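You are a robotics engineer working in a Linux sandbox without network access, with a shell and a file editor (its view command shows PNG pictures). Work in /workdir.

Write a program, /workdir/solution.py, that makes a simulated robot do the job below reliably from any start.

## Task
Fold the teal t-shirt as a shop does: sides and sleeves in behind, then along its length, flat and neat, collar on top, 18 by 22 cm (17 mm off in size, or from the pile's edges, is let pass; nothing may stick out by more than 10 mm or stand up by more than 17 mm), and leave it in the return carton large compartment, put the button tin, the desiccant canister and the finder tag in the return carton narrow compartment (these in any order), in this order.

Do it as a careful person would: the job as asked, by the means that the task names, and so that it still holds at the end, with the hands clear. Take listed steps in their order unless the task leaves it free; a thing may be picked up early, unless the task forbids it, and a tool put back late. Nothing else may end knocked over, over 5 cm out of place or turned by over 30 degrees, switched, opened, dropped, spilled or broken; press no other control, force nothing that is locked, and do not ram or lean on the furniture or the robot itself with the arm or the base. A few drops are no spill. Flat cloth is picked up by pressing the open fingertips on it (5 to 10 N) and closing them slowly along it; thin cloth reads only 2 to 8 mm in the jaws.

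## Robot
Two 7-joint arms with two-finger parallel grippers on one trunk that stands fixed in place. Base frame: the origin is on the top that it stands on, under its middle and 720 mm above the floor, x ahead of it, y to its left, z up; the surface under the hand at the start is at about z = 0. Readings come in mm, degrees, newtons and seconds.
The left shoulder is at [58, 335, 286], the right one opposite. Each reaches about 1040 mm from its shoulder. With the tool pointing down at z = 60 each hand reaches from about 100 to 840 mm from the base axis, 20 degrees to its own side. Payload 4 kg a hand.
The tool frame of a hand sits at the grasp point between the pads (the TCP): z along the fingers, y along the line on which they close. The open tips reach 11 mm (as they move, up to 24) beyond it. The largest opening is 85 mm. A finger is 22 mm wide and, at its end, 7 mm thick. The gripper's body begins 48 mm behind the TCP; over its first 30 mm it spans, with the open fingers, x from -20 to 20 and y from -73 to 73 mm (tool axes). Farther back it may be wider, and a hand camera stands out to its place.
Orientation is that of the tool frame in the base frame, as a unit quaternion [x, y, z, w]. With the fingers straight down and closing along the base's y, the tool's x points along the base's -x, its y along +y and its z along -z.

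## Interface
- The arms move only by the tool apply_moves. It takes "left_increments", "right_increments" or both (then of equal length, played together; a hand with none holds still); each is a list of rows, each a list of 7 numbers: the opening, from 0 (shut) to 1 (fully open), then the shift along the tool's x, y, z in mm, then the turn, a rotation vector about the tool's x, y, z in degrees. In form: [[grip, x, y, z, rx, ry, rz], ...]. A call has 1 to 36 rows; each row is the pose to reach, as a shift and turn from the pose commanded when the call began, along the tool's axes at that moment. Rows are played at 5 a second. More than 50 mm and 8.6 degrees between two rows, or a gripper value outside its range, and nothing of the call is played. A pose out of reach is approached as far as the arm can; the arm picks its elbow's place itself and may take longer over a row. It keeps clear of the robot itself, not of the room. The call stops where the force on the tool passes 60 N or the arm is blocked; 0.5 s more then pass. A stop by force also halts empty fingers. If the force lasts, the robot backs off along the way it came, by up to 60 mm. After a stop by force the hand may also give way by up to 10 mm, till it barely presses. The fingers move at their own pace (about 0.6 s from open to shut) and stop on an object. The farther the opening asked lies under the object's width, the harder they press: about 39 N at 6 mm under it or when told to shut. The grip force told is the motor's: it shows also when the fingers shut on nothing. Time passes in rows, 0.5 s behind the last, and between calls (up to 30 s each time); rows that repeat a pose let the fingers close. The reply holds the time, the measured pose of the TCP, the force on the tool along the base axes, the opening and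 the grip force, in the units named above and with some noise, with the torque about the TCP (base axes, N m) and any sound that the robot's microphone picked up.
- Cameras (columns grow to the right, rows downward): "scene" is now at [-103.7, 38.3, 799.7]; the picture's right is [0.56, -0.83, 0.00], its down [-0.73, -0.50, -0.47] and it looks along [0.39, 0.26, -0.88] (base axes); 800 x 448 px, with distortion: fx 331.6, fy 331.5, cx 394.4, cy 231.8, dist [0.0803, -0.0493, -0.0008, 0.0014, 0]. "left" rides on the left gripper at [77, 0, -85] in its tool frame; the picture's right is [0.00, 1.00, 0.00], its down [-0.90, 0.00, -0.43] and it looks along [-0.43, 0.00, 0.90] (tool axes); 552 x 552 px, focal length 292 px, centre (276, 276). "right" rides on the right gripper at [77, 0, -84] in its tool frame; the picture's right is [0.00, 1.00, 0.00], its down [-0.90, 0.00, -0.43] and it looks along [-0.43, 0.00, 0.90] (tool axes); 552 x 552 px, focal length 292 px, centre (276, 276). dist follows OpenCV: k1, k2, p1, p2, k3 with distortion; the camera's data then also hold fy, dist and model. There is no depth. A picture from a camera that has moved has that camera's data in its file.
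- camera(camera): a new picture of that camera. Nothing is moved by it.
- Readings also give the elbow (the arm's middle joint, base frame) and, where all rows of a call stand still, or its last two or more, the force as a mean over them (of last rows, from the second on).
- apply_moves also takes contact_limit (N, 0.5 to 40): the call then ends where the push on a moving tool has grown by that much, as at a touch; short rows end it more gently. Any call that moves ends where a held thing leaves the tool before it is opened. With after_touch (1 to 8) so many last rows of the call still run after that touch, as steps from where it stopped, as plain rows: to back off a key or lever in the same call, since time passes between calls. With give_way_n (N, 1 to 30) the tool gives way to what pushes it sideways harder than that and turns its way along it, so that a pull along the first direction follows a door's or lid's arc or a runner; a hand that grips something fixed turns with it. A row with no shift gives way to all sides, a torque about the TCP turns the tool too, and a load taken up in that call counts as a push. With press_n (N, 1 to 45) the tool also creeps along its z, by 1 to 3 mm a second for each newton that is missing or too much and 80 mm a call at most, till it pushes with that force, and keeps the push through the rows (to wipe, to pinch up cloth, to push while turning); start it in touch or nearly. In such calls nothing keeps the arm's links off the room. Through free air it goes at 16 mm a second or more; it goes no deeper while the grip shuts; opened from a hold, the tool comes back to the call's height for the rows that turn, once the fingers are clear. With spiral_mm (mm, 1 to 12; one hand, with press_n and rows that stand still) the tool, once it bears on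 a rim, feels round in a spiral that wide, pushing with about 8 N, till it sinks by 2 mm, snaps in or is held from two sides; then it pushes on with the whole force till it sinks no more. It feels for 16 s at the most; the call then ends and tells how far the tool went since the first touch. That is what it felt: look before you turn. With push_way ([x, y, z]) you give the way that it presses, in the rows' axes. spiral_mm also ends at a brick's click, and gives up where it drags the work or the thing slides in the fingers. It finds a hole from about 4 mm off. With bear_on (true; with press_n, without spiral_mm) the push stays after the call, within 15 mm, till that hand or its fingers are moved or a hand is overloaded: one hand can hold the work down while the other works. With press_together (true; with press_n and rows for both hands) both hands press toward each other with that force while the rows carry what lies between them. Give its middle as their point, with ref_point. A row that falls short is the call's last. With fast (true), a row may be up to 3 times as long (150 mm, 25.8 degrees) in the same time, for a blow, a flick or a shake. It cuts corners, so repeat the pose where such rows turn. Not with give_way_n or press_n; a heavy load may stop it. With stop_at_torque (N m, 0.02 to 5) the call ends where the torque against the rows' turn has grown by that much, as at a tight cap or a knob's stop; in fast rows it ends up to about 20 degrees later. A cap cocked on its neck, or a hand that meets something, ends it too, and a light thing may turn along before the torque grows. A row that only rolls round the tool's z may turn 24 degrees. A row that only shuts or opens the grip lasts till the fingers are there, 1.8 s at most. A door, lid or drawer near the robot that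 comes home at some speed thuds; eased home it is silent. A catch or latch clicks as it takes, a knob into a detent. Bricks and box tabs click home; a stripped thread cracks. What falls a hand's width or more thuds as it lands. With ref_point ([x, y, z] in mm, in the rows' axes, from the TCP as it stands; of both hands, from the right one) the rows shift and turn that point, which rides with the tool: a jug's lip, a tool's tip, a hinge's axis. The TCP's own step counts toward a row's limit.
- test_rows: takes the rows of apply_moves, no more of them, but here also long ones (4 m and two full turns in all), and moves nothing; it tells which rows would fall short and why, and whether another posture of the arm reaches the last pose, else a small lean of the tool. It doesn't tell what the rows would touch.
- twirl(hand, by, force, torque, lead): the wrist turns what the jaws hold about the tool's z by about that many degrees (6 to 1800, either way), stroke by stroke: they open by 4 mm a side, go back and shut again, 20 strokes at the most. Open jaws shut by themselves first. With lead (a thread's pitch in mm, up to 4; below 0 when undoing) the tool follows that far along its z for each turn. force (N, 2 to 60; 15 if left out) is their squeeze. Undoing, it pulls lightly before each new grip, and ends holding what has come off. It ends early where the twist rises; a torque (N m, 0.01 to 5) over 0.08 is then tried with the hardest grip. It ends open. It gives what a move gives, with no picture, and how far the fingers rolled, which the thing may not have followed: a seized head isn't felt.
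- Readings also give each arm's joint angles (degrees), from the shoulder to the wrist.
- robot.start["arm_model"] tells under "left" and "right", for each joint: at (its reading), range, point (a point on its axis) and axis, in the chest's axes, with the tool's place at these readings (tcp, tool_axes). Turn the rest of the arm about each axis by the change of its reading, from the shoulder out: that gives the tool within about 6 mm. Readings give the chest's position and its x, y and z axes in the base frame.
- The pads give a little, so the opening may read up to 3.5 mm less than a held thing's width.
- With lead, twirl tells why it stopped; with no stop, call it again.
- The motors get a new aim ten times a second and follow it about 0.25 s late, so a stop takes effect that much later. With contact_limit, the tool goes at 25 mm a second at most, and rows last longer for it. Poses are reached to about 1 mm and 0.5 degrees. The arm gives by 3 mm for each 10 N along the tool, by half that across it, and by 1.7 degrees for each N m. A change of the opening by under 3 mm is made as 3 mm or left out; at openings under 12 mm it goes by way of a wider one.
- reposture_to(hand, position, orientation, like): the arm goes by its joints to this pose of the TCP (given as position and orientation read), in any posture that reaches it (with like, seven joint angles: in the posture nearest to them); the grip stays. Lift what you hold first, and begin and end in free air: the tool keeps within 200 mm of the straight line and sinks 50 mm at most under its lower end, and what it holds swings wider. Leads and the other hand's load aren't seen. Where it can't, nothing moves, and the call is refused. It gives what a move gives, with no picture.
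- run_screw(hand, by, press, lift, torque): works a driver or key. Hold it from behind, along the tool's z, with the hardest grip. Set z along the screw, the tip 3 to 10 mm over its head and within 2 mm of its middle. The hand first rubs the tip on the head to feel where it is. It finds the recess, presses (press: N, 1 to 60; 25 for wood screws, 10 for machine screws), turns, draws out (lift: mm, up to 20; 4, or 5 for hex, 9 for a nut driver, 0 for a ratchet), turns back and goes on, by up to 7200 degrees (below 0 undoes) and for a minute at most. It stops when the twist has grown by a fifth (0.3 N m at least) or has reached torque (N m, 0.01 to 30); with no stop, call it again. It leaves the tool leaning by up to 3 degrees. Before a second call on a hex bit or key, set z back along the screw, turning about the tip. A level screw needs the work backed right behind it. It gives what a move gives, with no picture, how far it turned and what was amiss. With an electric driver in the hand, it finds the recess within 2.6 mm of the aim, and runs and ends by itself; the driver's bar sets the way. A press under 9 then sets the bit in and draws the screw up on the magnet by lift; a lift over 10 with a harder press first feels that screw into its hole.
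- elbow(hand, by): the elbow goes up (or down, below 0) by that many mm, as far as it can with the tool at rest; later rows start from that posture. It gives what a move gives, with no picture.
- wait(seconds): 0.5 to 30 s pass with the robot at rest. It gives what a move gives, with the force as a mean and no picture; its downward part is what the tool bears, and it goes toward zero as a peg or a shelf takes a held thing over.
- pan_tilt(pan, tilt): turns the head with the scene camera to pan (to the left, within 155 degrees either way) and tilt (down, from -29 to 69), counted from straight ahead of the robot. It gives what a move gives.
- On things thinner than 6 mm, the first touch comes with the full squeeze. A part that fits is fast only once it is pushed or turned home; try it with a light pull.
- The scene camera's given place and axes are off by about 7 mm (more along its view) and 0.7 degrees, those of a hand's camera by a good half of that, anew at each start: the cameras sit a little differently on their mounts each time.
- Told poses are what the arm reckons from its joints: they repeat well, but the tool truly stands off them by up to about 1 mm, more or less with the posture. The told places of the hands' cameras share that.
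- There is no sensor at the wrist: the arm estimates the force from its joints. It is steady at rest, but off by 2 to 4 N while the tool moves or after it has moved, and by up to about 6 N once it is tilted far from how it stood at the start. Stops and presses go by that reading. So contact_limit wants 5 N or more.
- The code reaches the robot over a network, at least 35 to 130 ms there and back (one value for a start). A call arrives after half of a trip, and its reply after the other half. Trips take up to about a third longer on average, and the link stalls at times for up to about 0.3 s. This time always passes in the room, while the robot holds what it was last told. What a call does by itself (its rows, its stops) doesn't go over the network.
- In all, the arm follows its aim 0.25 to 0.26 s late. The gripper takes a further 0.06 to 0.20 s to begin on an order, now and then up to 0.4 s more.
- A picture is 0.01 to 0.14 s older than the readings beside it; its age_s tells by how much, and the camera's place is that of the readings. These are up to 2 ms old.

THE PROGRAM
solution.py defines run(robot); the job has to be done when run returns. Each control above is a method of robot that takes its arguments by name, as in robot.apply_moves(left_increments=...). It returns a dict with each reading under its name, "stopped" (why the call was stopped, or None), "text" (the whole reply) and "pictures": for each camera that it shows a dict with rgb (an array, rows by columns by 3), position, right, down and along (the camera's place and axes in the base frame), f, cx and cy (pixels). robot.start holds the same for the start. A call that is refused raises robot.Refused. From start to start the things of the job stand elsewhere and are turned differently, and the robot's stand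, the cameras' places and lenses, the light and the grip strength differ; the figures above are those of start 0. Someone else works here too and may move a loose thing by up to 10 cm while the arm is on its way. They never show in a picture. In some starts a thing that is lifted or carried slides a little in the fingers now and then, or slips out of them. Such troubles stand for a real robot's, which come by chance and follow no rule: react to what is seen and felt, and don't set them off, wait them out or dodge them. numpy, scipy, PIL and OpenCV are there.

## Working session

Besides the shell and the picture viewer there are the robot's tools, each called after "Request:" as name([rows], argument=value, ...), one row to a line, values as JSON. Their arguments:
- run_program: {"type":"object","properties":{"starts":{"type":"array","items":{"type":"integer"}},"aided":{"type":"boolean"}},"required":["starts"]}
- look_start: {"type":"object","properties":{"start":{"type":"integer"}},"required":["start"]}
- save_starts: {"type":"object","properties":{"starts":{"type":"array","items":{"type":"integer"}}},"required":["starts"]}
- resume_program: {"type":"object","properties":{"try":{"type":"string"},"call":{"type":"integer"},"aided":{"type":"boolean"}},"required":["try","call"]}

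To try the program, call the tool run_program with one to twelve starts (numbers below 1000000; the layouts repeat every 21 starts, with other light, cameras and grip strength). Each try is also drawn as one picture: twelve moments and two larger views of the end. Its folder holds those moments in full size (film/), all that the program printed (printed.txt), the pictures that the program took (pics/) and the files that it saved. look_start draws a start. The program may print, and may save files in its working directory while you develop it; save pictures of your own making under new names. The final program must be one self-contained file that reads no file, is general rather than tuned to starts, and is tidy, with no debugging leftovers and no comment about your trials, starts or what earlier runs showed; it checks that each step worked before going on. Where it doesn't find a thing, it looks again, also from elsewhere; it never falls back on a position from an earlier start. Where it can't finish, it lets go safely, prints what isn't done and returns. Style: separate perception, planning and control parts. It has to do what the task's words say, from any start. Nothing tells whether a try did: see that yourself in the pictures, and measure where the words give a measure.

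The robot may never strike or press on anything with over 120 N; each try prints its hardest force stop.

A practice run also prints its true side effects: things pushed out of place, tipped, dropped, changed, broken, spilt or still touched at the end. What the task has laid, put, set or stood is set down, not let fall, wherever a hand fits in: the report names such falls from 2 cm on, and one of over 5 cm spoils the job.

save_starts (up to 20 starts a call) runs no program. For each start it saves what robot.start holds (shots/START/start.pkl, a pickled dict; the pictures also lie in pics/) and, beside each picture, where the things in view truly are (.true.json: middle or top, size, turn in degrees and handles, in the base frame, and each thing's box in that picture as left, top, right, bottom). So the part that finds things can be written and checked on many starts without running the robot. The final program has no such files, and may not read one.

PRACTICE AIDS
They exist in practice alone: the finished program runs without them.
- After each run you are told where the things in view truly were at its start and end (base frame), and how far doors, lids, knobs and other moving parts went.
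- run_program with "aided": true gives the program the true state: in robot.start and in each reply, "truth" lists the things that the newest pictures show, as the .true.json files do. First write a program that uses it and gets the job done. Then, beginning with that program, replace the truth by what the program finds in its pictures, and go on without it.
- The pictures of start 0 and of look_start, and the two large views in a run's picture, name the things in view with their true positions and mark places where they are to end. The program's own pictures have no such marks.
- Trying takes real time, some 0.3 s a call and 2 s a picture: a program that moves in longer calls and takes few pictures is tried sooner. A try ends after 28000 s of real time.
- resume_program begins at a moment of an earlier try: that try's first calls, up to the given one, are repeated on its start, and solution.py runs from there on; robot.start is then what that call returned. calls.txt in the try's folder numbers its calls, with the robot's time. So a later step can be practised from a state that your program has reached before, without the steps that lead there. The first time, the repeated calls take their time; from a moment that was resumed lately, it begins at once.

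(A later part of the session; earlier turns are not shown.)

Request:
run_program(starts=[50,51,52,53,54,55,56,57,58,59,70,91], aided=true)

```text
start 50: the program ran to its end; ended at 1783 s after 804 calls; force stops 0; side effects: none; picture: runs/037_start50/film.png
truly, at the start (base frame, mm): return carton large compartment top [518.0, 451.0, 4.0], turned -135.0 degrees; teal t-shirt middle [162.0, 138.0, 26.0], its own corners (two of the hem, then the upper outer ends) [[164.0, 120.0, 1.0], [201.0, 176.0, 1.0], [223.0, 211.0, 5.0], [125.0, 46.0, 1.0]], the middle of its top edge [265.0, 189.0, 1.0], 24% lying open; button tin middle [199.0, 445.0, 10.0], turned 42.0 degrees; return carton narrow compartment top [402.0, 567.0, 4.0], turned -135.0 degrees; desiccant canister middle [355.0, 660.0, 17.0], turned 83.0 degrees; finder tag middle [406.0, 685.0, 11.0], turned 41.0 degrees; return carton middle [496.0, 473.0, 18.0], turned -135.0 degrees
truly, at the end (base frame, mm): return carton large compartment top [518.0, 451.0, 4.0], turned -135.0 degrees; teal t-shirt middle [355.0, -15.0, 20.0], its own corners (two of the hem, then the upper outer ends) [[289.0, -26.0, 3.0], [286.0, -151.0, 2.0], [424.0, 79.0, 11.0], [394.0, 44.0, 1.0]], the middle of its top edge [302.0, 93.0, 9.0], 29% lying open; button tin middle [199.0, 445.0, 10.0], turned 42.0 degrees; return carton narrow compartment top [402.0, 567.0, 4.0], turned -135.0 degrees; desiccant canister middle [355.0, 660.0, 17.0], turned 83.0 degrees; finder tag middle [406.0, 685.0, 11.0], turned 41.0 degrees; return carton middle [496.0, 473.0, 18.0], turned -135.0 degrees
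t-shirt: pile of 188 by 224 mm, 11 mm stick out
t-shirt: pile of 189 by 218 mm, 4 mm stick out
t-shirt: the side fold is off its line
t-shirt: the left hand has no hold of the t-shirt
t-shirt: the t-shirt would not lie flat
stopped: the t-shirt could not be folded
not done: teal t-shirt, button tin, desiccant canister, finder tag

start 51: the program ran to its end; ended at 404 s after 205 calls; force stops 0; side effects: none; picture: runs/037_start51/film.png
truly, at the start (base frame, mm): return carton large compartment top [518.0, 451.0, 4.0], turned -135.0 degrees; teal t-shirt middle [218.0, 227.0, 26.0], its own corners (two of the hem, then the upper outer ends) [[219.0, 209.0, 1.0], [261.0, 260.0, 1.0], [287.0, 293.0, 5.0], [171.0, 140.0, 1.0]], the middle of its top edge [327.0, 267.0, 1.0], 24% lying open; button tin middle [224.0, 490.0, 10.0], turned -41.0 degrees; return carton narrow compartment top [402.0, 567.0, 4.0], turned -135.0 degrees; desiccant canister middle [291.0, 594.0, 17.0], turned 165.0 degrees; finder tag middle [399.0, 714.0, 11.0], turned -52.0 degrees
truly, at the end (base frame, mm): return carton large compartment top [518.0, 451.0, 4.0], turned -135.0 degrees; teal t-shirt middle [522.0, 455.0, 14.0], its own corners (two of the hem, then the upper outer ends) [[414.0, 497.0, 13.0], [462.0, 546.0, 15.0], [479.0, 418.0, 17.0], [534.0, 508.0, 12.0]], the middle of its top edge [455.0, 532.0, 13.0], 26% lying open; button tin middle [355.0, 521.0, 14.0], turned -101.0 degrees; return carton narrow compartment top [402.0, 567.0, 4.0], turned -135.0 degrees; desiccant canister middle [452.0, 615.0, 21.0], turned 116.0 degrees; finder tag middle [404.0, 570.0, 15.0], turned -46.0 degrees; return carton middle [496.0, 473.0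, 18.0], turned -135.0 degrees
truly, parts that move: power unit switch turns from -14 (shut) to 14 (open) degrees: -14 at the start, -14 to -14 on the way, -14 at the end
t-shirt: pile of 184 by 220 mm, 9 mm stick out
t-shirt: pile of 184 by 219 mm, 9 mm stick out
done

start 52: the program ran to its end; ended at 331 s after 168 calls; force stops 0; side effects: none; picture: runs/037_start52/film.png
truly, at the start (base frame, mm): return carton large compartment top [518.0, 451.0, 4.0], turned -135.0 degrees; teal t-shirt middle [199.0, 129.0, 26.0], its own corners (two of the hem, then the upper outer ends) [[202.0, 110.0, 1.0], [235.0, 168.0, 1.0], [256.0, 205.0, 5.0], [167.0, 35.0, 1.0]], the middle of its top edge [299.0, 185.0, 1.0], 24% lying open; button tin middle [246.0, 443.0, 10.0], turned -29.0 degrees; return carton narrow compartment top [402.0, 567.0, 4.0], turned -135.0 degrees; desiccant canister middle [252.0, 525.0, 17.0], turned -61.0 degrees; finder tag middle [419.0, 700.0, 11.0], turned -47.0 degrees
truly, at the end (base frame, mm): return carton large compartment top [518.0, 451.0, 4.0], turned -135.0 degrees; teal t-shirt middle [520.0, 451.0, 15.0], its own corners (two of the hem, then the upper outer ends) [[425.0, 500.0, 13.0], [476.0, 543.0, 14.0], [461.0, 426.0, 18.0], [537.0, 500.0, 13.0]], the middle of its top edge [443.0, 529.0, 6.0], 27% lying open; button tin middle [359.0, 517.0, 14.0], turned 61.0 degrees; return carton narrow compartment top [402.0, 567.0, 4.0], turned -135.0 degrees; desiccant canister middle [452.0, 617.0, 21.0], turned -107.0 degrees; finder tag middle [405.0, 571.0, 15.0], turned -43.0 degrees; return carton middle [496.0, 473.0, 18.0], turned -135.0 degrees
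t-shirt: pile of 184 by 226 mm, 8 mm stick out
t-shirt: pile of 185 by 227 mm, 9 mm stick out
done

start 53: the program ran to its end; ended at 380 s after 200 calls; force stops 0; side effects: none; picture: runs/037_start53/film.png
truly, at the start (base frame, mm): return carton large compartment top [518.0, 451.0, 4.0], turned -135.0 degrees; teal t-shirt middle [176.0, 159.0, 26.0], its own corners (two of the hem, then the upper outer ends) [[180.0, 140.0, 1.0], [211.0, 199.0, 1.0], [231.0, 237.0, 5.0], [147.0, 64.0, 1.0]], the middle of its top edge [274.0, 218.0, 1.0], 24% lying open; button tin middle [214.0, 514.0, 10.0], turned -49.0 degrees; return carton narrow compartment top [402.0, 567.0, 4.0], turned -135.0 degrees; desiccant canister middle [289.0, 559.0, 17.0], turned -44.0 degrees; finder tag middle [426.0, 701.0, 11.0], turned 155.0 degrees; return carton middle [496.0, 473.0, 18.0], turned -135.0 degrees
truly, at the end (base frame, mm): return carton large compartment top [518.0, 451.0, 4.0], turned -135.0 degrees; teal t-shirt middle [530.0, 444.0, 15.0], its own corners (two of the hem, then the upper outer ends) [[419.0, 478.0, 16.0], [475.0, 543.0, 14.0], [484.0, 408.0, 17.0], [551.0, 501.0, 14.0]], the middle of its top edge [457.0, 516.0, 12.0], 27% lying open; button tin middle [357.0, 518.0, 14.0], turned -138.0 degrees; return carton narrow compartment top [402.0, 567.0, 4.0], turned -135.0 degrees; desiccant canister middle [451.0, 615.0, 21.0], turned -88.0 degrees; finder tag middle [405.0, 568.0, 15.0], turned 135.0 degrees; return carton middle [496.0, 473.0, 18.0], turned -135.0 degrees
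t-shirt: pile of 194 by 221 mm, 9 mm stick out
t-shirt: pile of 193 by 223 mm, 11 mm stick out
not done: teal t-shirt

start 54: the program ran to its end; ended at 316 s after 167 calls; force stops 0; side effects: none; picture: runs/037_start54/film.png
truly, at the start (base frame, mm): return carton large compartment top [518.0, 451.0, 4.0], turned -135.0 degrees; teal t-shirt middle [218.0, 131.0, 26.0], its own corners (two of the hem, then the upper outer ends) [[211.0, 113.0, 1.0], [269.0, 147.0, 1.0], [305.0, 169.0, 5.0], [144.0, 65.0, 1.0]], the middle of its top edge [333.0, 130.0, 1.0], 24% lying open; button tin middle [265.0, 534.0, 10.0], turned -174.0 degrees; return carton narrow compartment top [402.0, 567.0, 4.0], turned -135.0 degrees; desiccant canister middle [328.0, 627.0, 17.0], turned 35.0 degrees; finder tag middle [402.0, 676.0, 11.0], turned -170.0 degrees; return carton middle [496.0, 473.0, 18.0], turned -135.0 degrees
truly, at the end (base frame, mm): return carton large compartment top [518.0, 451.0, 4.0], turned -135.0 degrees; teal t-shirt middle [521.0, 443.0, 15.0], its own corners (two of the hem, then the upper outer ends) [[423.0, 492.0, 13.0], [465.0, 541.0, 12.0], [474.0, 398.0, 18.0], [523.0, 476.0, 11.0]], the middle of its top edge [455.0, 514.0, 8.0], 26% lying open; button tin middle [354.0, 521.0, 14.0], turned 141.0 degrees; return carton narrow compartment top [402.0, 567.0, 4.0], turned -135.0 degrees; desiccant canister middle [451.0, 617.0, 21.0], turned -15.0 degrees; finder tag middle [403.0, 572.0, 15.0], turned 135.0 degrees; return carton middle [496.0, 473.0, 18.0], turned -135.0 degrees
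t-shirt: pile of 183 by 216 mm, 8 mm stick out
t-shirt: pile of 183 by 216 mm, 8 mm stick out
done

start 55: the program ran to its end; ended at 335 s after 174 calls; force stops 0; side effects: none; picture: runs/037_start55/film.png
truly, at the start (base frame, mm): return carton large compartment top [518.0, 451.0, 4.0], turned -135.0 degrees; teal t-shirt middle [201.0, 180.0, 26.0], its own corners (two of the hem, then the upper outer ends) [[205.0, 162.0, 1.0], [237.0, 220.0, 1.0], [257.0, 257.0, 5.0], [170.0, 86.0, 1.0]], the middle of its top edge [301.0, 238.0, 1.0], 24% lying open; button tin middle [207.0, 470.0, 10.0], turned -178.0 degrees; return carton narrow compartment top [402.0, 567.0, 4.0], turned -135.0 degrees; desiccant canister middle [297.0, 578.0, 17.0], turned -133.0 degrees; finder tag middle [383.0, 692.0, 11.0], turned -44.0 degrees
truly, at the end (base frame, mm): return carton large compartment top [518.0, 451.0, 4.0], turned -135.0 degrees; teal t-shirt middle [525.0, 451.0, 15.0], its own corners (two of the hem, then the upper outer ends) [[429.0, 495.0, 14.0], [475.0, 551.0, 14.0], [468.0, 404.0, 18.0], [529.0, 497.0, 13.0]], the middle of its top edge [448.0, 522.0, 12.0], 27% lying open; button tin middle [358.0, 516.0, 14.0], turned -90.0 degrees; return carton narrow compartment top [402.0, 567.0, 4.0], turned -135.0 degrees; desiccant canister middle [452.0, 615.0, 21.0], turned -179.0 degrees; finder tag middle [403.0, 570.0, 15.0], turned -45.0 degrees; return carton middle [496.0, 473.0, 18.0], turned -135.0 degrees
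t-shirt: pile of 187 by 220 mm, 8 mm stick out
t-shirt: pile of 187 by 221 mm, 8 mm stick out
done

start 56: the program ran to its end; ended at 332 s after 172 calls; force stops 0; side effects: none; picture: runs/037_start56/film.png
truly, at the start (base frame, mm): return carton large compartment top [518.0, 451.0, 4.0], turned -135.0 degrees; teal t-shirt middle [223.0, 164.0, 26.0], its own corners (two of the hem, then the upper outer ends) [[228.0, 146.0, 1.0], [255.0, 207.0, 1.0], [273.0, 246.0, 5.0], [200.0, 68.0, 1.0]], the middle of its top edge [317.0, 230.0, 1.0], 24% lying open; button tin middle [208.0, 350.0, 10.0], turned -98.0 degrees; return carton narrow compartment top [402.0, 566.0, 4.0], turned -135.0 degrees; desiccant canister middle [350.0, 625.0, 17.0], turned -64.0 degrees; finder tag middle [401.0, 692.0, 11.0], turned -77.0 degrees; return carton middle [496.0, 472.0, 18.0], turned -135.0 degrees
truly, at the end (base frame, mm): return carton large compartment top [518.0, 451.0, 4.0], turned -135.0 degrees; teal t-shirt middle [524.0, 448.0, 14.0], its own corners (two of the hem, then the upper outer ends) [[424.0, 493.0, 14.0], [479.0, 556.0, 13.0], [462.0, 411.0, 17.0], [544.0, 502.0, 15.0]], the middle of its top edge [454.0, 524.0, 12.0], 27% lying open; button tin middle [352.0, 522.0, 14.0], turned -159.0 degrees; return carton narrow compartment top [402.0, 566.0, 4.0], turned -135.0 degrees; desiccant canister middle [450.0, 615.0, 21.0], turned -109.0 degrees; finder tag middle [403.0, 569.0, 15.0], turned -45.0 degrees; return carton middle [496.0, 472.0, 18.0], turned -135.0 degrees
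truly, parts that move: power unit switch turns from -14 (shut) to 14 (open) degrees: -14 at the start, -14 to -14 on the way, -14 at the end
t-shirt: pile of 190 by 221 mm, 8 mm stick out
t-shirt: pile of 189 by 220 mm, 8 mm stick out
done

start 57: the program ran to its end; ended at 426 s after 211 calls; force stops 0; side effects: none; picture: runs/037_start57/film.png
truly, at the start (base frame, mm): return carton large compartment top [518.0, 451.0, 4.0], turned -135.0 degrees; teal t-shirt middle [155.0, 125.0, 26.0], its own corners (two of the hem, then the upper outer ends) [[150.0, 107.0, 1.0], [206.0, 144.0, 1.0], [240.0, 168.0, 5.0], [85.0, 55.0, 1.0]], the middle of its top edge [270.0, 131.0, 1.0], 24% lying open; button tin middle [289.0, 440.0, 10.0], turned 89.0 degrees; return carton narrow compartment top [402.0, 566.0, 4.0], turned -135.0 degrees; desiccant canister middle [331.0, 630.0, 17.0], turned -127.0 degrees; finder tag middle [399.0, 709.0, 11.0], turned -155.0 degrees; return carton middle [496.0, 472.0, 18.0], turned -135.0 degrees
truly, at the end (base frame, mm): return carton large compartment top [518.0, 451.0, 4.0], turned -135.0 degrees; teal t-shirt middle [519.0, 453.0, 15.0], its own corners (two of the hem, then the upper outer ends) [[408.0, 491.0, 20.0], [478.0, 554.0, 14.0], [463.0, 422.0, 17.0], [541.0, 507.0, 13.0]], the middle of its top edge [446.0, 524.0, 11.0], 27% lying open; button tin middle [355.0, 520.0, 14.0], turned 1.0 degrees; return carton narrow compartment top [402.0, 567.0, 4.0], turned -135.0 degrees; desiccant canister middle [453.0, 616.0, 21.0], turned -99.0 degrees; finder tag middle [403.0, 571.0, 15.0], turned 135.0 degrees; return carton middle [496.0, 472.0, 18.0], turned -135.0 degrees
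t-shirt: pile of 194 by 220 mm, 9 mm stick out
desiccant canister: it is not in the fingers
t-shirt: pile of 193 by 221 mm, 9 mm stick out
done

start 58: the program ran to its end; ended at 406 s after 206 calls; force stops 0; side effects: none; picture: runs/037_start58/film.png
truly, at the start (base frame, mm): return carton large compartment top [518.0, 451.0, 4.0], turned -135.0 degrees; teal t-shirt middle [204.0, 151.0, 26.0], its own corners (two of the hem, then the upper outer ends) [[206.0, 133.0, 1.0], [244.0, 188.0, 1.0], [267.0, 223.0, 5.0], [164.0, 60.0, 1.0]], the middle of its top edge [309.0, 200.0, 1.0], 24% lying open; button tin middle [187.0, 457.0, 10.0], turned -161.0 degrees; return carton narrow compartment top [402.0, 567.0, 4.0], turned -135.0 degrees; desiccant canister middle [262.0, 491.0, 17.0], turned 120.0 degrees; finder tag middle [400.0, 694.0, 11.0], turned -29.0 degrees
truly, at the end (base frame, mm): return carton large compartment top [518.0, 451.0, 4.0], turned -135.0 degrees; teal t-shirt middle [514.0, 447.0, 15.0], its own corners (two of the hem, then the upper outer ends) [[423.0, 501.0, 17.0], [474.0, 554.0, 13.0], [461.0, 430.0, 17.0], [539.0, 495.0, 13.0]], the middle of its top edge [436.0, 512.0, 14.0], 26% lying open; button tin middle [359.0, 515.0, 14.0], turned -71.0 degrees; return carton narrow compartment top [402.0, 567.0, 4.0], turned -135.0 degrees; desiccant canister middle [455.0, 613.0, 21.0], turned -151.0 degrees; finder tag middle [403.0, 571.0, 15.0], turned -43.0 degrees; return carton middle [496.0, 473.0, 18.0], turned -135.0 degrees
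t-shirt: pile of 186 by 218 mm, 7 mm stick out
t-shirt: pile of 186 by 218 mm, 7 mm stick out
done

start 59: the program ran to its end; ended at 351 s after 181 calls; force stops 0; side effects: none; picture: runs/037_start59/film.png
truly, at the start (base frame, mm): return carton large compartment top [518.0, 451.0, 4.0], turned -135.0 degrees; teal t-shirt middle [135.0, 156.0, 25.0], its own corners (two of the hem, then the upper outer ends) [[137.0, 137.0, 1.0], [173.0, 194.0, 1.0], [195.0, 229.0, 5.0], [98.0, 64.0, 1.0]], the middle of its top edge [237.0, 208.0, 1.0], 24% lying open; button tin middle [250.0, 381.0, 10.0], turned 9.0 degrees; return carton narrow compartment top [402.0, 567.0, 4.0], turned -135.0 degrees; desiccant canister middle [329.0, 634.0, 17.0], turned 94.0 degrees; finder tag middle [430.0, 693.0, 11.0], turned 147.0 degrees; return carton middle [496.0, 473.0, 18.0], turned -135.0 degrees
truly, at the end (base frame, mm): return carton large compartment top [519.0, 459.0, 4.0], turned -135.0 degrees; teal t-shirt middle [513.0, 462.0, 15.0], its own corners (two of the hem, then the upper outer ends) [[419.0, 513.0, 14.0], [456.0, 552.0, 14.0], [454.0, 426.0, 18.0], [525.0, 518.0, 13.0]], the middle of its top edge [437.0, 528.0, 10.0], 27% lying open; button tin middle [353.0, 529.0, 14.0], turned -67.0 degrees; return carton narrow compartment top [404.0, 576.0, 4.0], turned -135.0 degrees; desiccant canister middle [453.0, 627.0, 21.0], turned 108.0 degrees; finder tag middle [406.0, 578.0, 15.0], turned 135.0 degrees; return carton middle [498.0, 481.0, 18.0], turned -135.0 degrees
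t-shirt: pile of 181 by 213 mm, 5 mm stick out
desiccant canister: it is not in the fingers
t-shirt: pile of 185 by 214 mm, 6 mm stick out
done

start 70: the program ran to its end; ended at 875 s after 486 calls; force stops 0; side effects: none; picture: runs/037_start70/film.png
truly, at the start (base frame, mm): return carton large compartment top [447.0, 380.0, 4.0], turned -135.0 degrees; teal t-shirt middle [144.0, 123.0, 26.0], its own corners (two of the hem, then the upper outer ends) [[142.0, 104.0, 1.0], [189.0, 151.0, 1.0], [219.0, 181.0, 5.0], [89.0, 40.0, 1.0]], the middle of its top edge [255.0, 151.0, 1.0], 24% lying open; button tin middle [169.0, 479.0, 10.0], turned 78.0 degrees; return carton narrow compartment top [332.0, 496.0, 4.0], turned -135.0 degrees; desiccant canister middle [248.0, 532.0, 17.0], turned 8.0 degrees; finder tag middle [340.0, 614.0, 11.0], turned 57.0 degrees
truly, at the end (base frame, mm): return carton large compartment top [447.0, 380.0, 4.0], turned -135.0 degrees; teal t-shirt middle [451.0, 377.0, 16.0], its own corners (two of the hem, then the upper outer ends) [[326.0, 421.0, 6.0], [413.0, 465.0, 15.0], [399.0, 365.0, 23.0], [475.0, 422.0, 12.0]], the middle of its top edge [373.0, 445.0, 6.0], 27% lying open; button tin middle [288.0, 446.0, 14.0], turned 165.0 degrees; return carton narrow compartment top [332.0, 496.0, 4.0], turned -135.0 degrees; desiccant canister middle [383.0, 544.0, 21.0], turned -37.0 degrees; finder tag middle [334.0, 497.0, 15.0], turned 134.0 degrees; return carton middle [426.0, 402.0, 18.0], turned -135.0 degrees
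t-shirt: pile of 194 by 222 mm, 13 mm stick out
t-shirt: pile of 192 by 223 mm, 10 mm stick out
t-shirt: pile of 192 by 223 mm, 10 mm stick out
not done: teal t-shirt

start 91: the program ran to its end; ended at 477 s after 291 calls; force stops 0; side effects: finder tag was dropped, not set down; finder tag was let fall 12 cm into its place; picture: runs/037_start91/film.png
truly, at the start (base frame, mm): return carton large compartment top [447.0, 380.0, 4.0], turned -135.0 degrees; teal t-shirt middle [144.0, 123.0, 26.0], its own corners (two of the hem, then the upper outer ends) [[142.0, 104.0, 1.0], [189.0, 151.0, 1.0], [219.0, 181.0, 5.0], [89.0, 40.0, 1.0]], the middle of its top edge [255.0, 151.0, 1.0], 24% lying open; button tin middle [169.0, 479.0, 10.0], turned 78.0 degrees; return carton narrow compartment top [331.0, 496.0, 4.0], turned -135.0 degrees; desiccant canister middle [248.0, 532.0, 17.0], turned 8.0 degrees; finder tag middle [339.0, 614.0, 11.0], turned 57.0 degrees; return carton middle [426.0, 402.0, 18.0], turned -135.0 degrees
truly, at the end (base frame, mm): return carton large compartment top [422.0, 364.0, 4.0], turned -152.0 degrees; teal t-shirt middle [414.0, 370.0, 16.0], its own corners (two of the hem, then the upper outer ends) [[315.0, 444.0, 13.0], [378.0, 478.0, 14.0], [371.0, 358.0, 18.0], [453.0, 416.0, 13.0]], the middle of its top edge [355.0, 447.0, 16.0], 27% lying open; button tin middle [283.0, 472.0, 14.0], turned 148.0 degrees; return carton narrow compartment top [344.0, 508.0, 4.0], turned -152.0 degrees; desiccant canister middle [424.0, 564.0, 17.0], turned -149.0 degrees; finder tag middle [365.0, 517.0, 15.0], turned 117.0 degrees; return carton middle [407.0, 391.0, 18.0], turned -152.0 degrees
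t-shirt: pile of 180 by 212 mm, 2 mm stick out
desiccant canister: it is not in the fingers
t-shirt: pile of 190 by 216 mm, 4 mm stick out
done
```

```bash
cd /workdir && grep -n "PILE\|PRINT" runs/037_start91/log.txt | cut -c1-200; awk '/flatten/{f=1} f' runs/037_start91/log.txt | cut -c1-210 | tail -110
```

```text
210:PILE [ 279. -179.] -1 [182. 223.] out 12 fill 0.89 print 389 False
232:PILE [588. -49.] 6 [178. 211.] out 3 fill 0.94 print 2405 True
239:PILE [587. -38.] 3 [180. 212.] out 2 fill 0.94 print 2673 True
240:PRINT t-shirt: pile of 180 by 212 mm,2 mm stick out
269:PRINT desiccant canister: it is not in the fingers
309:PILE [556. -29.] -13 [190. 216.] out 4 fill 0.92 print 2497 True
310:PRINT t-shirt: pile of 190 by 216 mm,4 mm stick out
311:PRINT done
[219 1882 t=373.1] flatten<do_job 36 L[527,-2,12] t6 l[0,-1] w40.3 F[1,-4,10] | R[73,-313,230] t1 l[-17,0] w33.9 F[-1,-1,0] 
[220 1901 t=374.8] flatten<do_job 6 L[524,13,63] t6 l[0,0] w63.7 F[0,-1,0] | R[73,-313,230] t1 l[-17,0] w33.9 F[-1,-1,-1] 
[221 1946 t=382.6] flatten<do_job 36 L[549,-104,13] t-83 l[0,0] w42.9 F[1,-1,5] | R[73,-313,230] t0 l[-17,0] w33.9 F[-1,-2,-1] 
[222 1965 t=386.1] flatten<do_job 11 L[644,-126,49] t-84 l[0,0] w42.9 F[1,-2,0] | R[73,-313,230] t0 l[-17,0] w33.9 F[-1,-2,-1] 
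[223 1968 t=389.1] look<see_carton 8 L[584,39,358] t-89 l[0,-10] w0.0 F[0,0,0] | R[72,-313,230] t0 l[-17,0] w33.9 F[0,-1,-1] 
     [224] left k [[542,67,14],[599,71,15],[550,-33,21],[641,-23,13]] neck [573,61,21] top 36.0 open 0.25
PILE [587. -38.] 3 [180. 212.] out 2 fill 0.94 print 2673 True
PRINT t-shirt: pile of 180 by 212 mm,2 mm stick out
[225 1971 t=390.5] look<stereo 3 L[639,28,228] t-89 l[0,-10] w0.0 F[0,-2,0] | R[72,-313,230] t0 l[-17,0] w33.9 F[0,-2,-1] 
     [226] left k [[542,67,14],[599,71,15],[550,-33,21],[641,-23,13]] neck [573,61,21] top 36.0 open 0.25
[227 1973 t=391.7] look<stereo 3 L[529,28,228] t-89 l[1,-10] w0.0 F[0,-2,0] | R[72,-313,230] t1 l[-17,0] w33.9 F[0,-1,-1] 
     [228] left k [[542,67,14],[599,71,15],[550,-33,21],[641,-23,13]] neck [573,61,21] top 36.0 open 0.25
[229 1975 t=393.0] look<see_carton 3 L[584,38,359] t-89 l[0,-10] w0.0 F[1,-2,0] | R[72,-313,230] t1 l[-17,0] w33.9 F[0,-1,-1] 
     [230] left k [[542,67,14],[599,71,15],[550,-33,21],[641,-23,13]] neck [573,61,21] top 36.0 open 0.25
[231 1979 t=394.5] look<search 4 L[513,189,348] t-89 l[0,-10] w0.0 F[0,-2,-1] | R[72,-313,230] t1 l[-17,0] w33.9 F[0,-1,-1] 
     [232] left k [[542,67,14],[599,71,15],[550,-33,21],[641,-23,13]] neck [573,61,21] top 36.0 open 0.25 but [458,219,10] 0 des [552,201,17] 0 fin [674,194,11] 0 ret [585,-16,18] 0
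[233 1984 t=398.2] pick_up<do_job 13 L[458,219,77] t1 l[-15,0] w59.2 F[-1,-1,0] | R[72,-313,230] t1 l[-17,0] w33.9 F[0,-2,-1] 
     [234] left k [[542,67,14],[599,71,15],[550,-33,21],[641,-23,13]] neck [573,61,21] top 36.0 open 0.25 but [458,219,10] 0 des [552,201,17] 0 fin [674,194,11] 0 ret [585,-16,18] 0
[235 1986 t=399.0] pick_up<do_job 1 L[457,220,48] t1 l[-15,0] w59.5 F[0,-2,1] | R[72,-313,230] t1 l[-17,0] w33.9 F[0,-1,-1] 
[236 1988 t=401.2] pick_up<do_job 1 L[457,220,8] t0 l[-15,0] w59.2 F[1,-1,0] | R[72,-313,230] t1 l[-17,0] w33.9 F[0,-2,-2] 
[237 1989 t=402.4] pick_up<do_job 3 L[458,220,9] t1 l[-15,0] w37.1 F[1,-2,0] | R[72,-313,230] t1 l[-17,0] w33.9 F[0,-2,-1] 
[238 1990 t=403.3] pick_up<do_job 2 L[458,220,58] t0 l[-15,0] w37.1 F[1,-2,-1] | R[72,-313,230] t1 l[-17,0] w33.9 F[0,-2,-2] 
[239 1994 t=406.5] put_in<do_job 13 L[519,112,57] t90 l[-3,-15] w37.1 F[0,-2,-1] | R[72,-313,230] t1 l[-17,0] w33.9 F[0,-2,-2] 
[240 1997 t=409.2] put_in<do_job 2 L[518,111,14] t91 l[-6,-15] w37.1 F[1,-3,0] | R[72,-313,230] t1 l[-17,0] w33.9 F[0,-2,-2] stopped in row 2 (left hand): the force on the tool changed by as much as was asked; 
[241 1999 t=411.1] open_and_rise<put_in 6 L[519,111,103] t91 l[-6,-15] w48.8 F[1,-2,-1] | R[72,-313,230] t1 l[-17,0] w33.9 F[0,-2,-2] 
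[242 2004 t=416.7] look<see_carton 23 L[584,38,358] t-89 l[0,-10] w0.0 F[-1,-2,0] | R[72,-313,230] t1 l[-17,0] w33.9 F[0,-2,-2] 
     [243] left k [[542,67,14],[599,71,15],[550,-33,21],[641,-23,13]] neck [573,61,21] top 36.0 open 0.25
[244 2006 t=417.7] look<see_carton 1 L[584,39,358] t-89 l[0,-10] w0.0 F[1,-1,0] | R[72,-313,230] t1 l[-17,0] w33.9 F[0,-2,-2] 
     [245] left k [[542,67,14],[599,71,15],[550,-33,21],[641,-23,13]] neck [573,61,21] top 36.0 open 0.25
[246 2010 t=419.2] look<search 4 L[513,188,348] t-89 l[0,-10] w0.0 F[0,-2,0] | R[72,-313,230] t1 l[-17,0] w33.9 F[0,-2,-2] 
     [247] left k [[542,67,14],[599,71,15],[550,-33,21],[641,-23,13]] neck [573,61,21] top 36.0 open 0.25 but [518,111,14] 0 des [552,201,17] 0 fin [674,194,11] 0 ret [585,-17,18] 0
[248 2014 t=421.7] pick_up<do_job 8 L[552,201,82] t-41 l[0,0] w48.8 F[0,-1,0] | R[72,-313,230] t1 l[-17,0] w33.9 F[0,-2,-2] 
     [249] left k [[542,67,14],[599,71,15],[550,-33,21],[641,-23,13]] neck [573,61,21] top 36.0 open 0.25 but [518,111,14] 0 des [552,201,17] 0 fin [674,194,11] 0 ret [585,-17,18] 0
[250 2016 t=422.6] pick_up<do_job 1 L[552,201,52] t-41 l[0,0] w48.8 F[0,-2,0] | R[72,-313,230] t1 l[-17,0] w33.9 F[0,-1,-2] 
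[251 2018 t=424.8] pick_up<do_job 1 L[552,202,12] t-41 l[0,0] w48.8 F[1,0,-1] | R[72,-313,230] t1 l[-17,0] w33.9 F[0,-2,-2] 
[252 2019 t=425.9] pick_up<do_job 3 L[552,202,12] t-41 l[0,0] w0.0 F[1,-1,-2] | R[72,-313,230] t1 l[-17,0] w33.9 F[0,-2,-2] 
PRINT desiccant canister: it is not in the fingers
[253 2021 t=427.7] open_and_rise<let_go 6 L[552,202,103] t-41 l[0,0] w33.9 F[1,-2,0] | R[72,-313,230] t1 l[-17,0] w33.9 F[0,-2,-2] 
[254 2023 t=429.7] look<see_carton 7 L[584,39,358] t-89 l[0,-10] w0.0 F[0,-2,0] | R[72,-313,230] t1 l[-17,0] w33.9 F[0,-2,-2] 
     [255] left k [[542,67,14],[599,71,15],[550,-33,21],[641,-23,13]] neck [573,61,21] top 36.0 open 0.25
[256 2026 t=431.3] look<search 4 L[513,188,348] t-89 l[0,-10] w0.0 F[0,-1,0] | R[72,-313,230] t1 l[-17,0] w33.9 F[0,-1,-2] 
     [257] left k [[542,67,14],[599,71,15],[550,-33,21],[641,-23,13]] neck [573,61,21] top 36.0 open 0.25 but [518,111,14] 0 des [492,226,17] 0 fin [674,194,11] 0 ret [585,-17,18] 0
[258 2032 t=434.8] pick_up<do_job 13 L[493,225,82] t1 l[-9,0] w55.7 F[0,-3,1] | R[72,-313,230] t1 l[-17,0] w33.9 F[0,-2,-2] 
     [259] left k [[542,67,14],[599,71,15],[550,-33,21],[641,-23,13]] neck [573,61,21] top 36.0 open 0.25 but [518,111,14] 0 des [492,226,17] 0 fin [674,194,11] 0 ret [585,-17,18] 0
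[260 2034 t=435.6] pick_up<do_job 1 L[491,227,52] t0 l[-9,0] w55.7 F[0,-2,0] | R[72,-313,230] t1 l[-17,0] w33.9 F[0,-2,-2] 
[261 2036 t=437.8] pick_up<do_job 1 L[490,228,12] t0 l[-9,0] w55.7 F[2,0,0] | R[72,-313,230] t1 l[-17,0] w33.9 F[0,-2,-2] 
[262 2037 t=438.9] pick_up<do_job 3 L[491,227,13] t0 l[-9,0] w25.6 F[1,-3,0] | R[72,-313,230] t1 l[-17,0] w33.9 F[0,-2,-2] 
[263 2040 t=439.9] pick_up<do_job 2 L[491,228,61] t0 l[-9,0] w25.6 F[1,0,-1] | R[72,-313,230] t1 l[-17,0] w33.9 F[0,-2,-2] 
[264 2043 t=442.8] put_in<do_job 8 L[652,117,61] t0 l[-9,0] w25.6 F[1,-1,-1] | R[72,-313,230] t1 l[-17,0] w33.9 F[0,-2,-1] 
[265 2047 t=445.5] put_in<do_job 2 L[652,117,16] t0 l[-9,0] w25.6 F[1,-2,0] | R[72,-313,230] t1 l[-17,0] w33.9 F[0,-2,-1] stopped in row 2 (left hand): the force on the tool changed by as much as was asked; the
[266 2059 t=447.4] open_and_rise<put_in 6 L[651,117,106] t0 l[-9,0] w36.5 F[0,0,-2] | R[72,-313,230] t1 l[-17,0] w33.9 F[0,-2,-2] 
[267 2066 t=451.1] look<see_carton 12 L[584,39,358] t-90 l[0,-10] w0.0 F[0,-1,-1] | R[72,-313,230] t1 l[-17,0] w33.9 F[0,-2,-1] 
     [268] left k [[550,82,17],[612,81,14],[557,-20,21],[651,-9,13]] neck [581,72,22] top 37.0 open 0.26
[269 2069 t=452.1] look<see_carton 1 L[598,49,358] t-90 l[0,-10] w0.0 F[0,-1,0] | R[72,-313,230] t1 l[-17,0] w33.9 F[0,-1,-1] 
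     [270] left k [[550,82,17],[612,81,14],[557,-20,21],[651,-9,13]] neck [581,72,22] top 37.0 open 0.26
[271 2072 t=453.8] look<search 4 L[532,202,347] t-90 l[0,-10] w0.0 F[1,-1,-1] | R[72,-313,230] t1 l[-17,0] w33.9 F[0,-1,-1] 
     [272] left k [[550,82,17],[612,81,14],[557,-20,21],[651,-9,13]] neck [581,72,22] top 37.0 open 0.26 but [532,122,14] 0 des [653,121,21] 0 fin [674,194,11] 0 ret [599,-6,18] 0
[273 2076 t=457.2] pick_up<do_job 8 L[672,193,78] t-77 l[0,0] w49.6 F[-1,-2,-1] | R[72,-313,230] t1 l[-17,0] w33.9 F[0,-2,-2] 
     [274] left k [[550,82,17],[612,81,14],[557,-20,21],[651,-9,13]] neck [581,72,22] top 37.0 open 0.26 but [532,122,14] 0 des [653,121,21] 0 fin [674,194,11] 0 ret [599,-6,18] 0 yel [965,-128,3] None
[275 2078 t=458.0] pick_up<do_job 1 L[676,191,48] t-77 l[0,0] w49.6 F[1,-1,-2] | R[72,-313,230] t1 l[-17,0] w33.9 F[0,-1,-2] 
[276 2080 t=460.2] pick_up<do_job 1 L[676,191,7] t-77 l[0,0] w49.6 F[0,-2,0] | R[72,-313,230] t1 l[-17,0] w33.9 F[0,-1,-1] 
[277 2082 t=461.5] pick_up<do_job 3 L[676,191,9] t-77 l[0,0] w28.5 F[0,-1,0] | R[72,-313,230] t1 l[-17,0] w33.9 F[0,-2,-1] 
[278 2084 t=462.6] pick_up<do_job 2 L[676,191,57] t-77 l[0,0] w28.5 F[0,-1,-1] | R[72,-313,230] t1 l[-17,0] w33.9 F[0,-2,-2] 
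[279 2088 t=465.4] put_in<do_job 11 L[606,125,56] t-1 l[0,0] w28.0 F[0,-1,-1] | R[72,-313,230] t1 l[-17,0] w33.9 F[0,-2,-1] 
[280 2092 t=468.5] put_in<do_job 2 L[607,124,11] t-1 l[0,0] w28.0 F[1,-1,-1] | R[72,-313,230] t1 l[-17,0] w33.9 F[0,-1,-2] 
[281 2103 t=470.3] open_and_rise<put_in 6 L[606,125,99] t-1 l[0,0] w35.5 F[0,0,-3] | R[72,-313,230] t1 l[-17,0] w33.9 F[0,-1,-1] 
[282 2120 t=473.4] look<see_carton 12 L[597,49,358] t-90 l[0,-10] w0.0 F[0,-2,-1] | R[72,-313,230] t1 l[-17,0] w33.9 F[0,-1,-2] 
     [283] left k [[537,91,13],[605,71,14],[515,-9,18],[614,-26,13]] neck [567,65,16] top 37.0 open 0.27
[284 2123 t=474.4] look<see_carton 1 L[563,45,358] t-90 l[0,-10] w0.0 F[-1,0,0] | R[72,-313,230] t1 l[-17,0] w33.9 F[0,-1,-1] 
     [285] left k [[537,91,13],[605,71,14],[515,-9,18],[614,-26,13]] neck [567,65,16] top 37.0 open 0.27
[286 2126 t=475.3] look<see_carton 1 L[562,45,358] t-90 l[0,-10] w0.0 F[-1,-1,0] | R[72,-313,230] t1 l[-17,0] w33.9 F[0,-2,-1] 
     [287] left k [[537,91,13],[605,71,14],[515,-9,18],[614,-26,13]] neck [567,65,16] top 37.0 open 0.27
[288 2128 t=476.2] look<see_carton 1 L[563,45,358] t-90 l[0,-10] w0.0 F[0,-1,0] | R[72,-313,230] t1 l[-17,0] w33.9 F[0,-2,-2] 
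     [289] left k [[537,91,13],[605,71,14],[515,-9,18],[614,-26,13]] neck [567,65,16] top 37.0 open 0.27
[290 2130 t=477.2] look<see_carton 1 L[563,45,358] t-90 l[0,-10] w0.0 F[0,-1,0] | R[72,-313,230] t1 l[-17,0] w33.9 F[0,-1,-2] 
     [291] left k [[537,91,13],[605,71,14],[515,-9,18],[614,-26,13]] neck [567,65,16] top 37.0 open 0.27
PILE [556. -29.] -13 [190. 216.] out 4 fill 0.92 print 2497 True
PRINT t-shirt: pile of 190 by 216 mm,4 mm stick out
PRINT done
```

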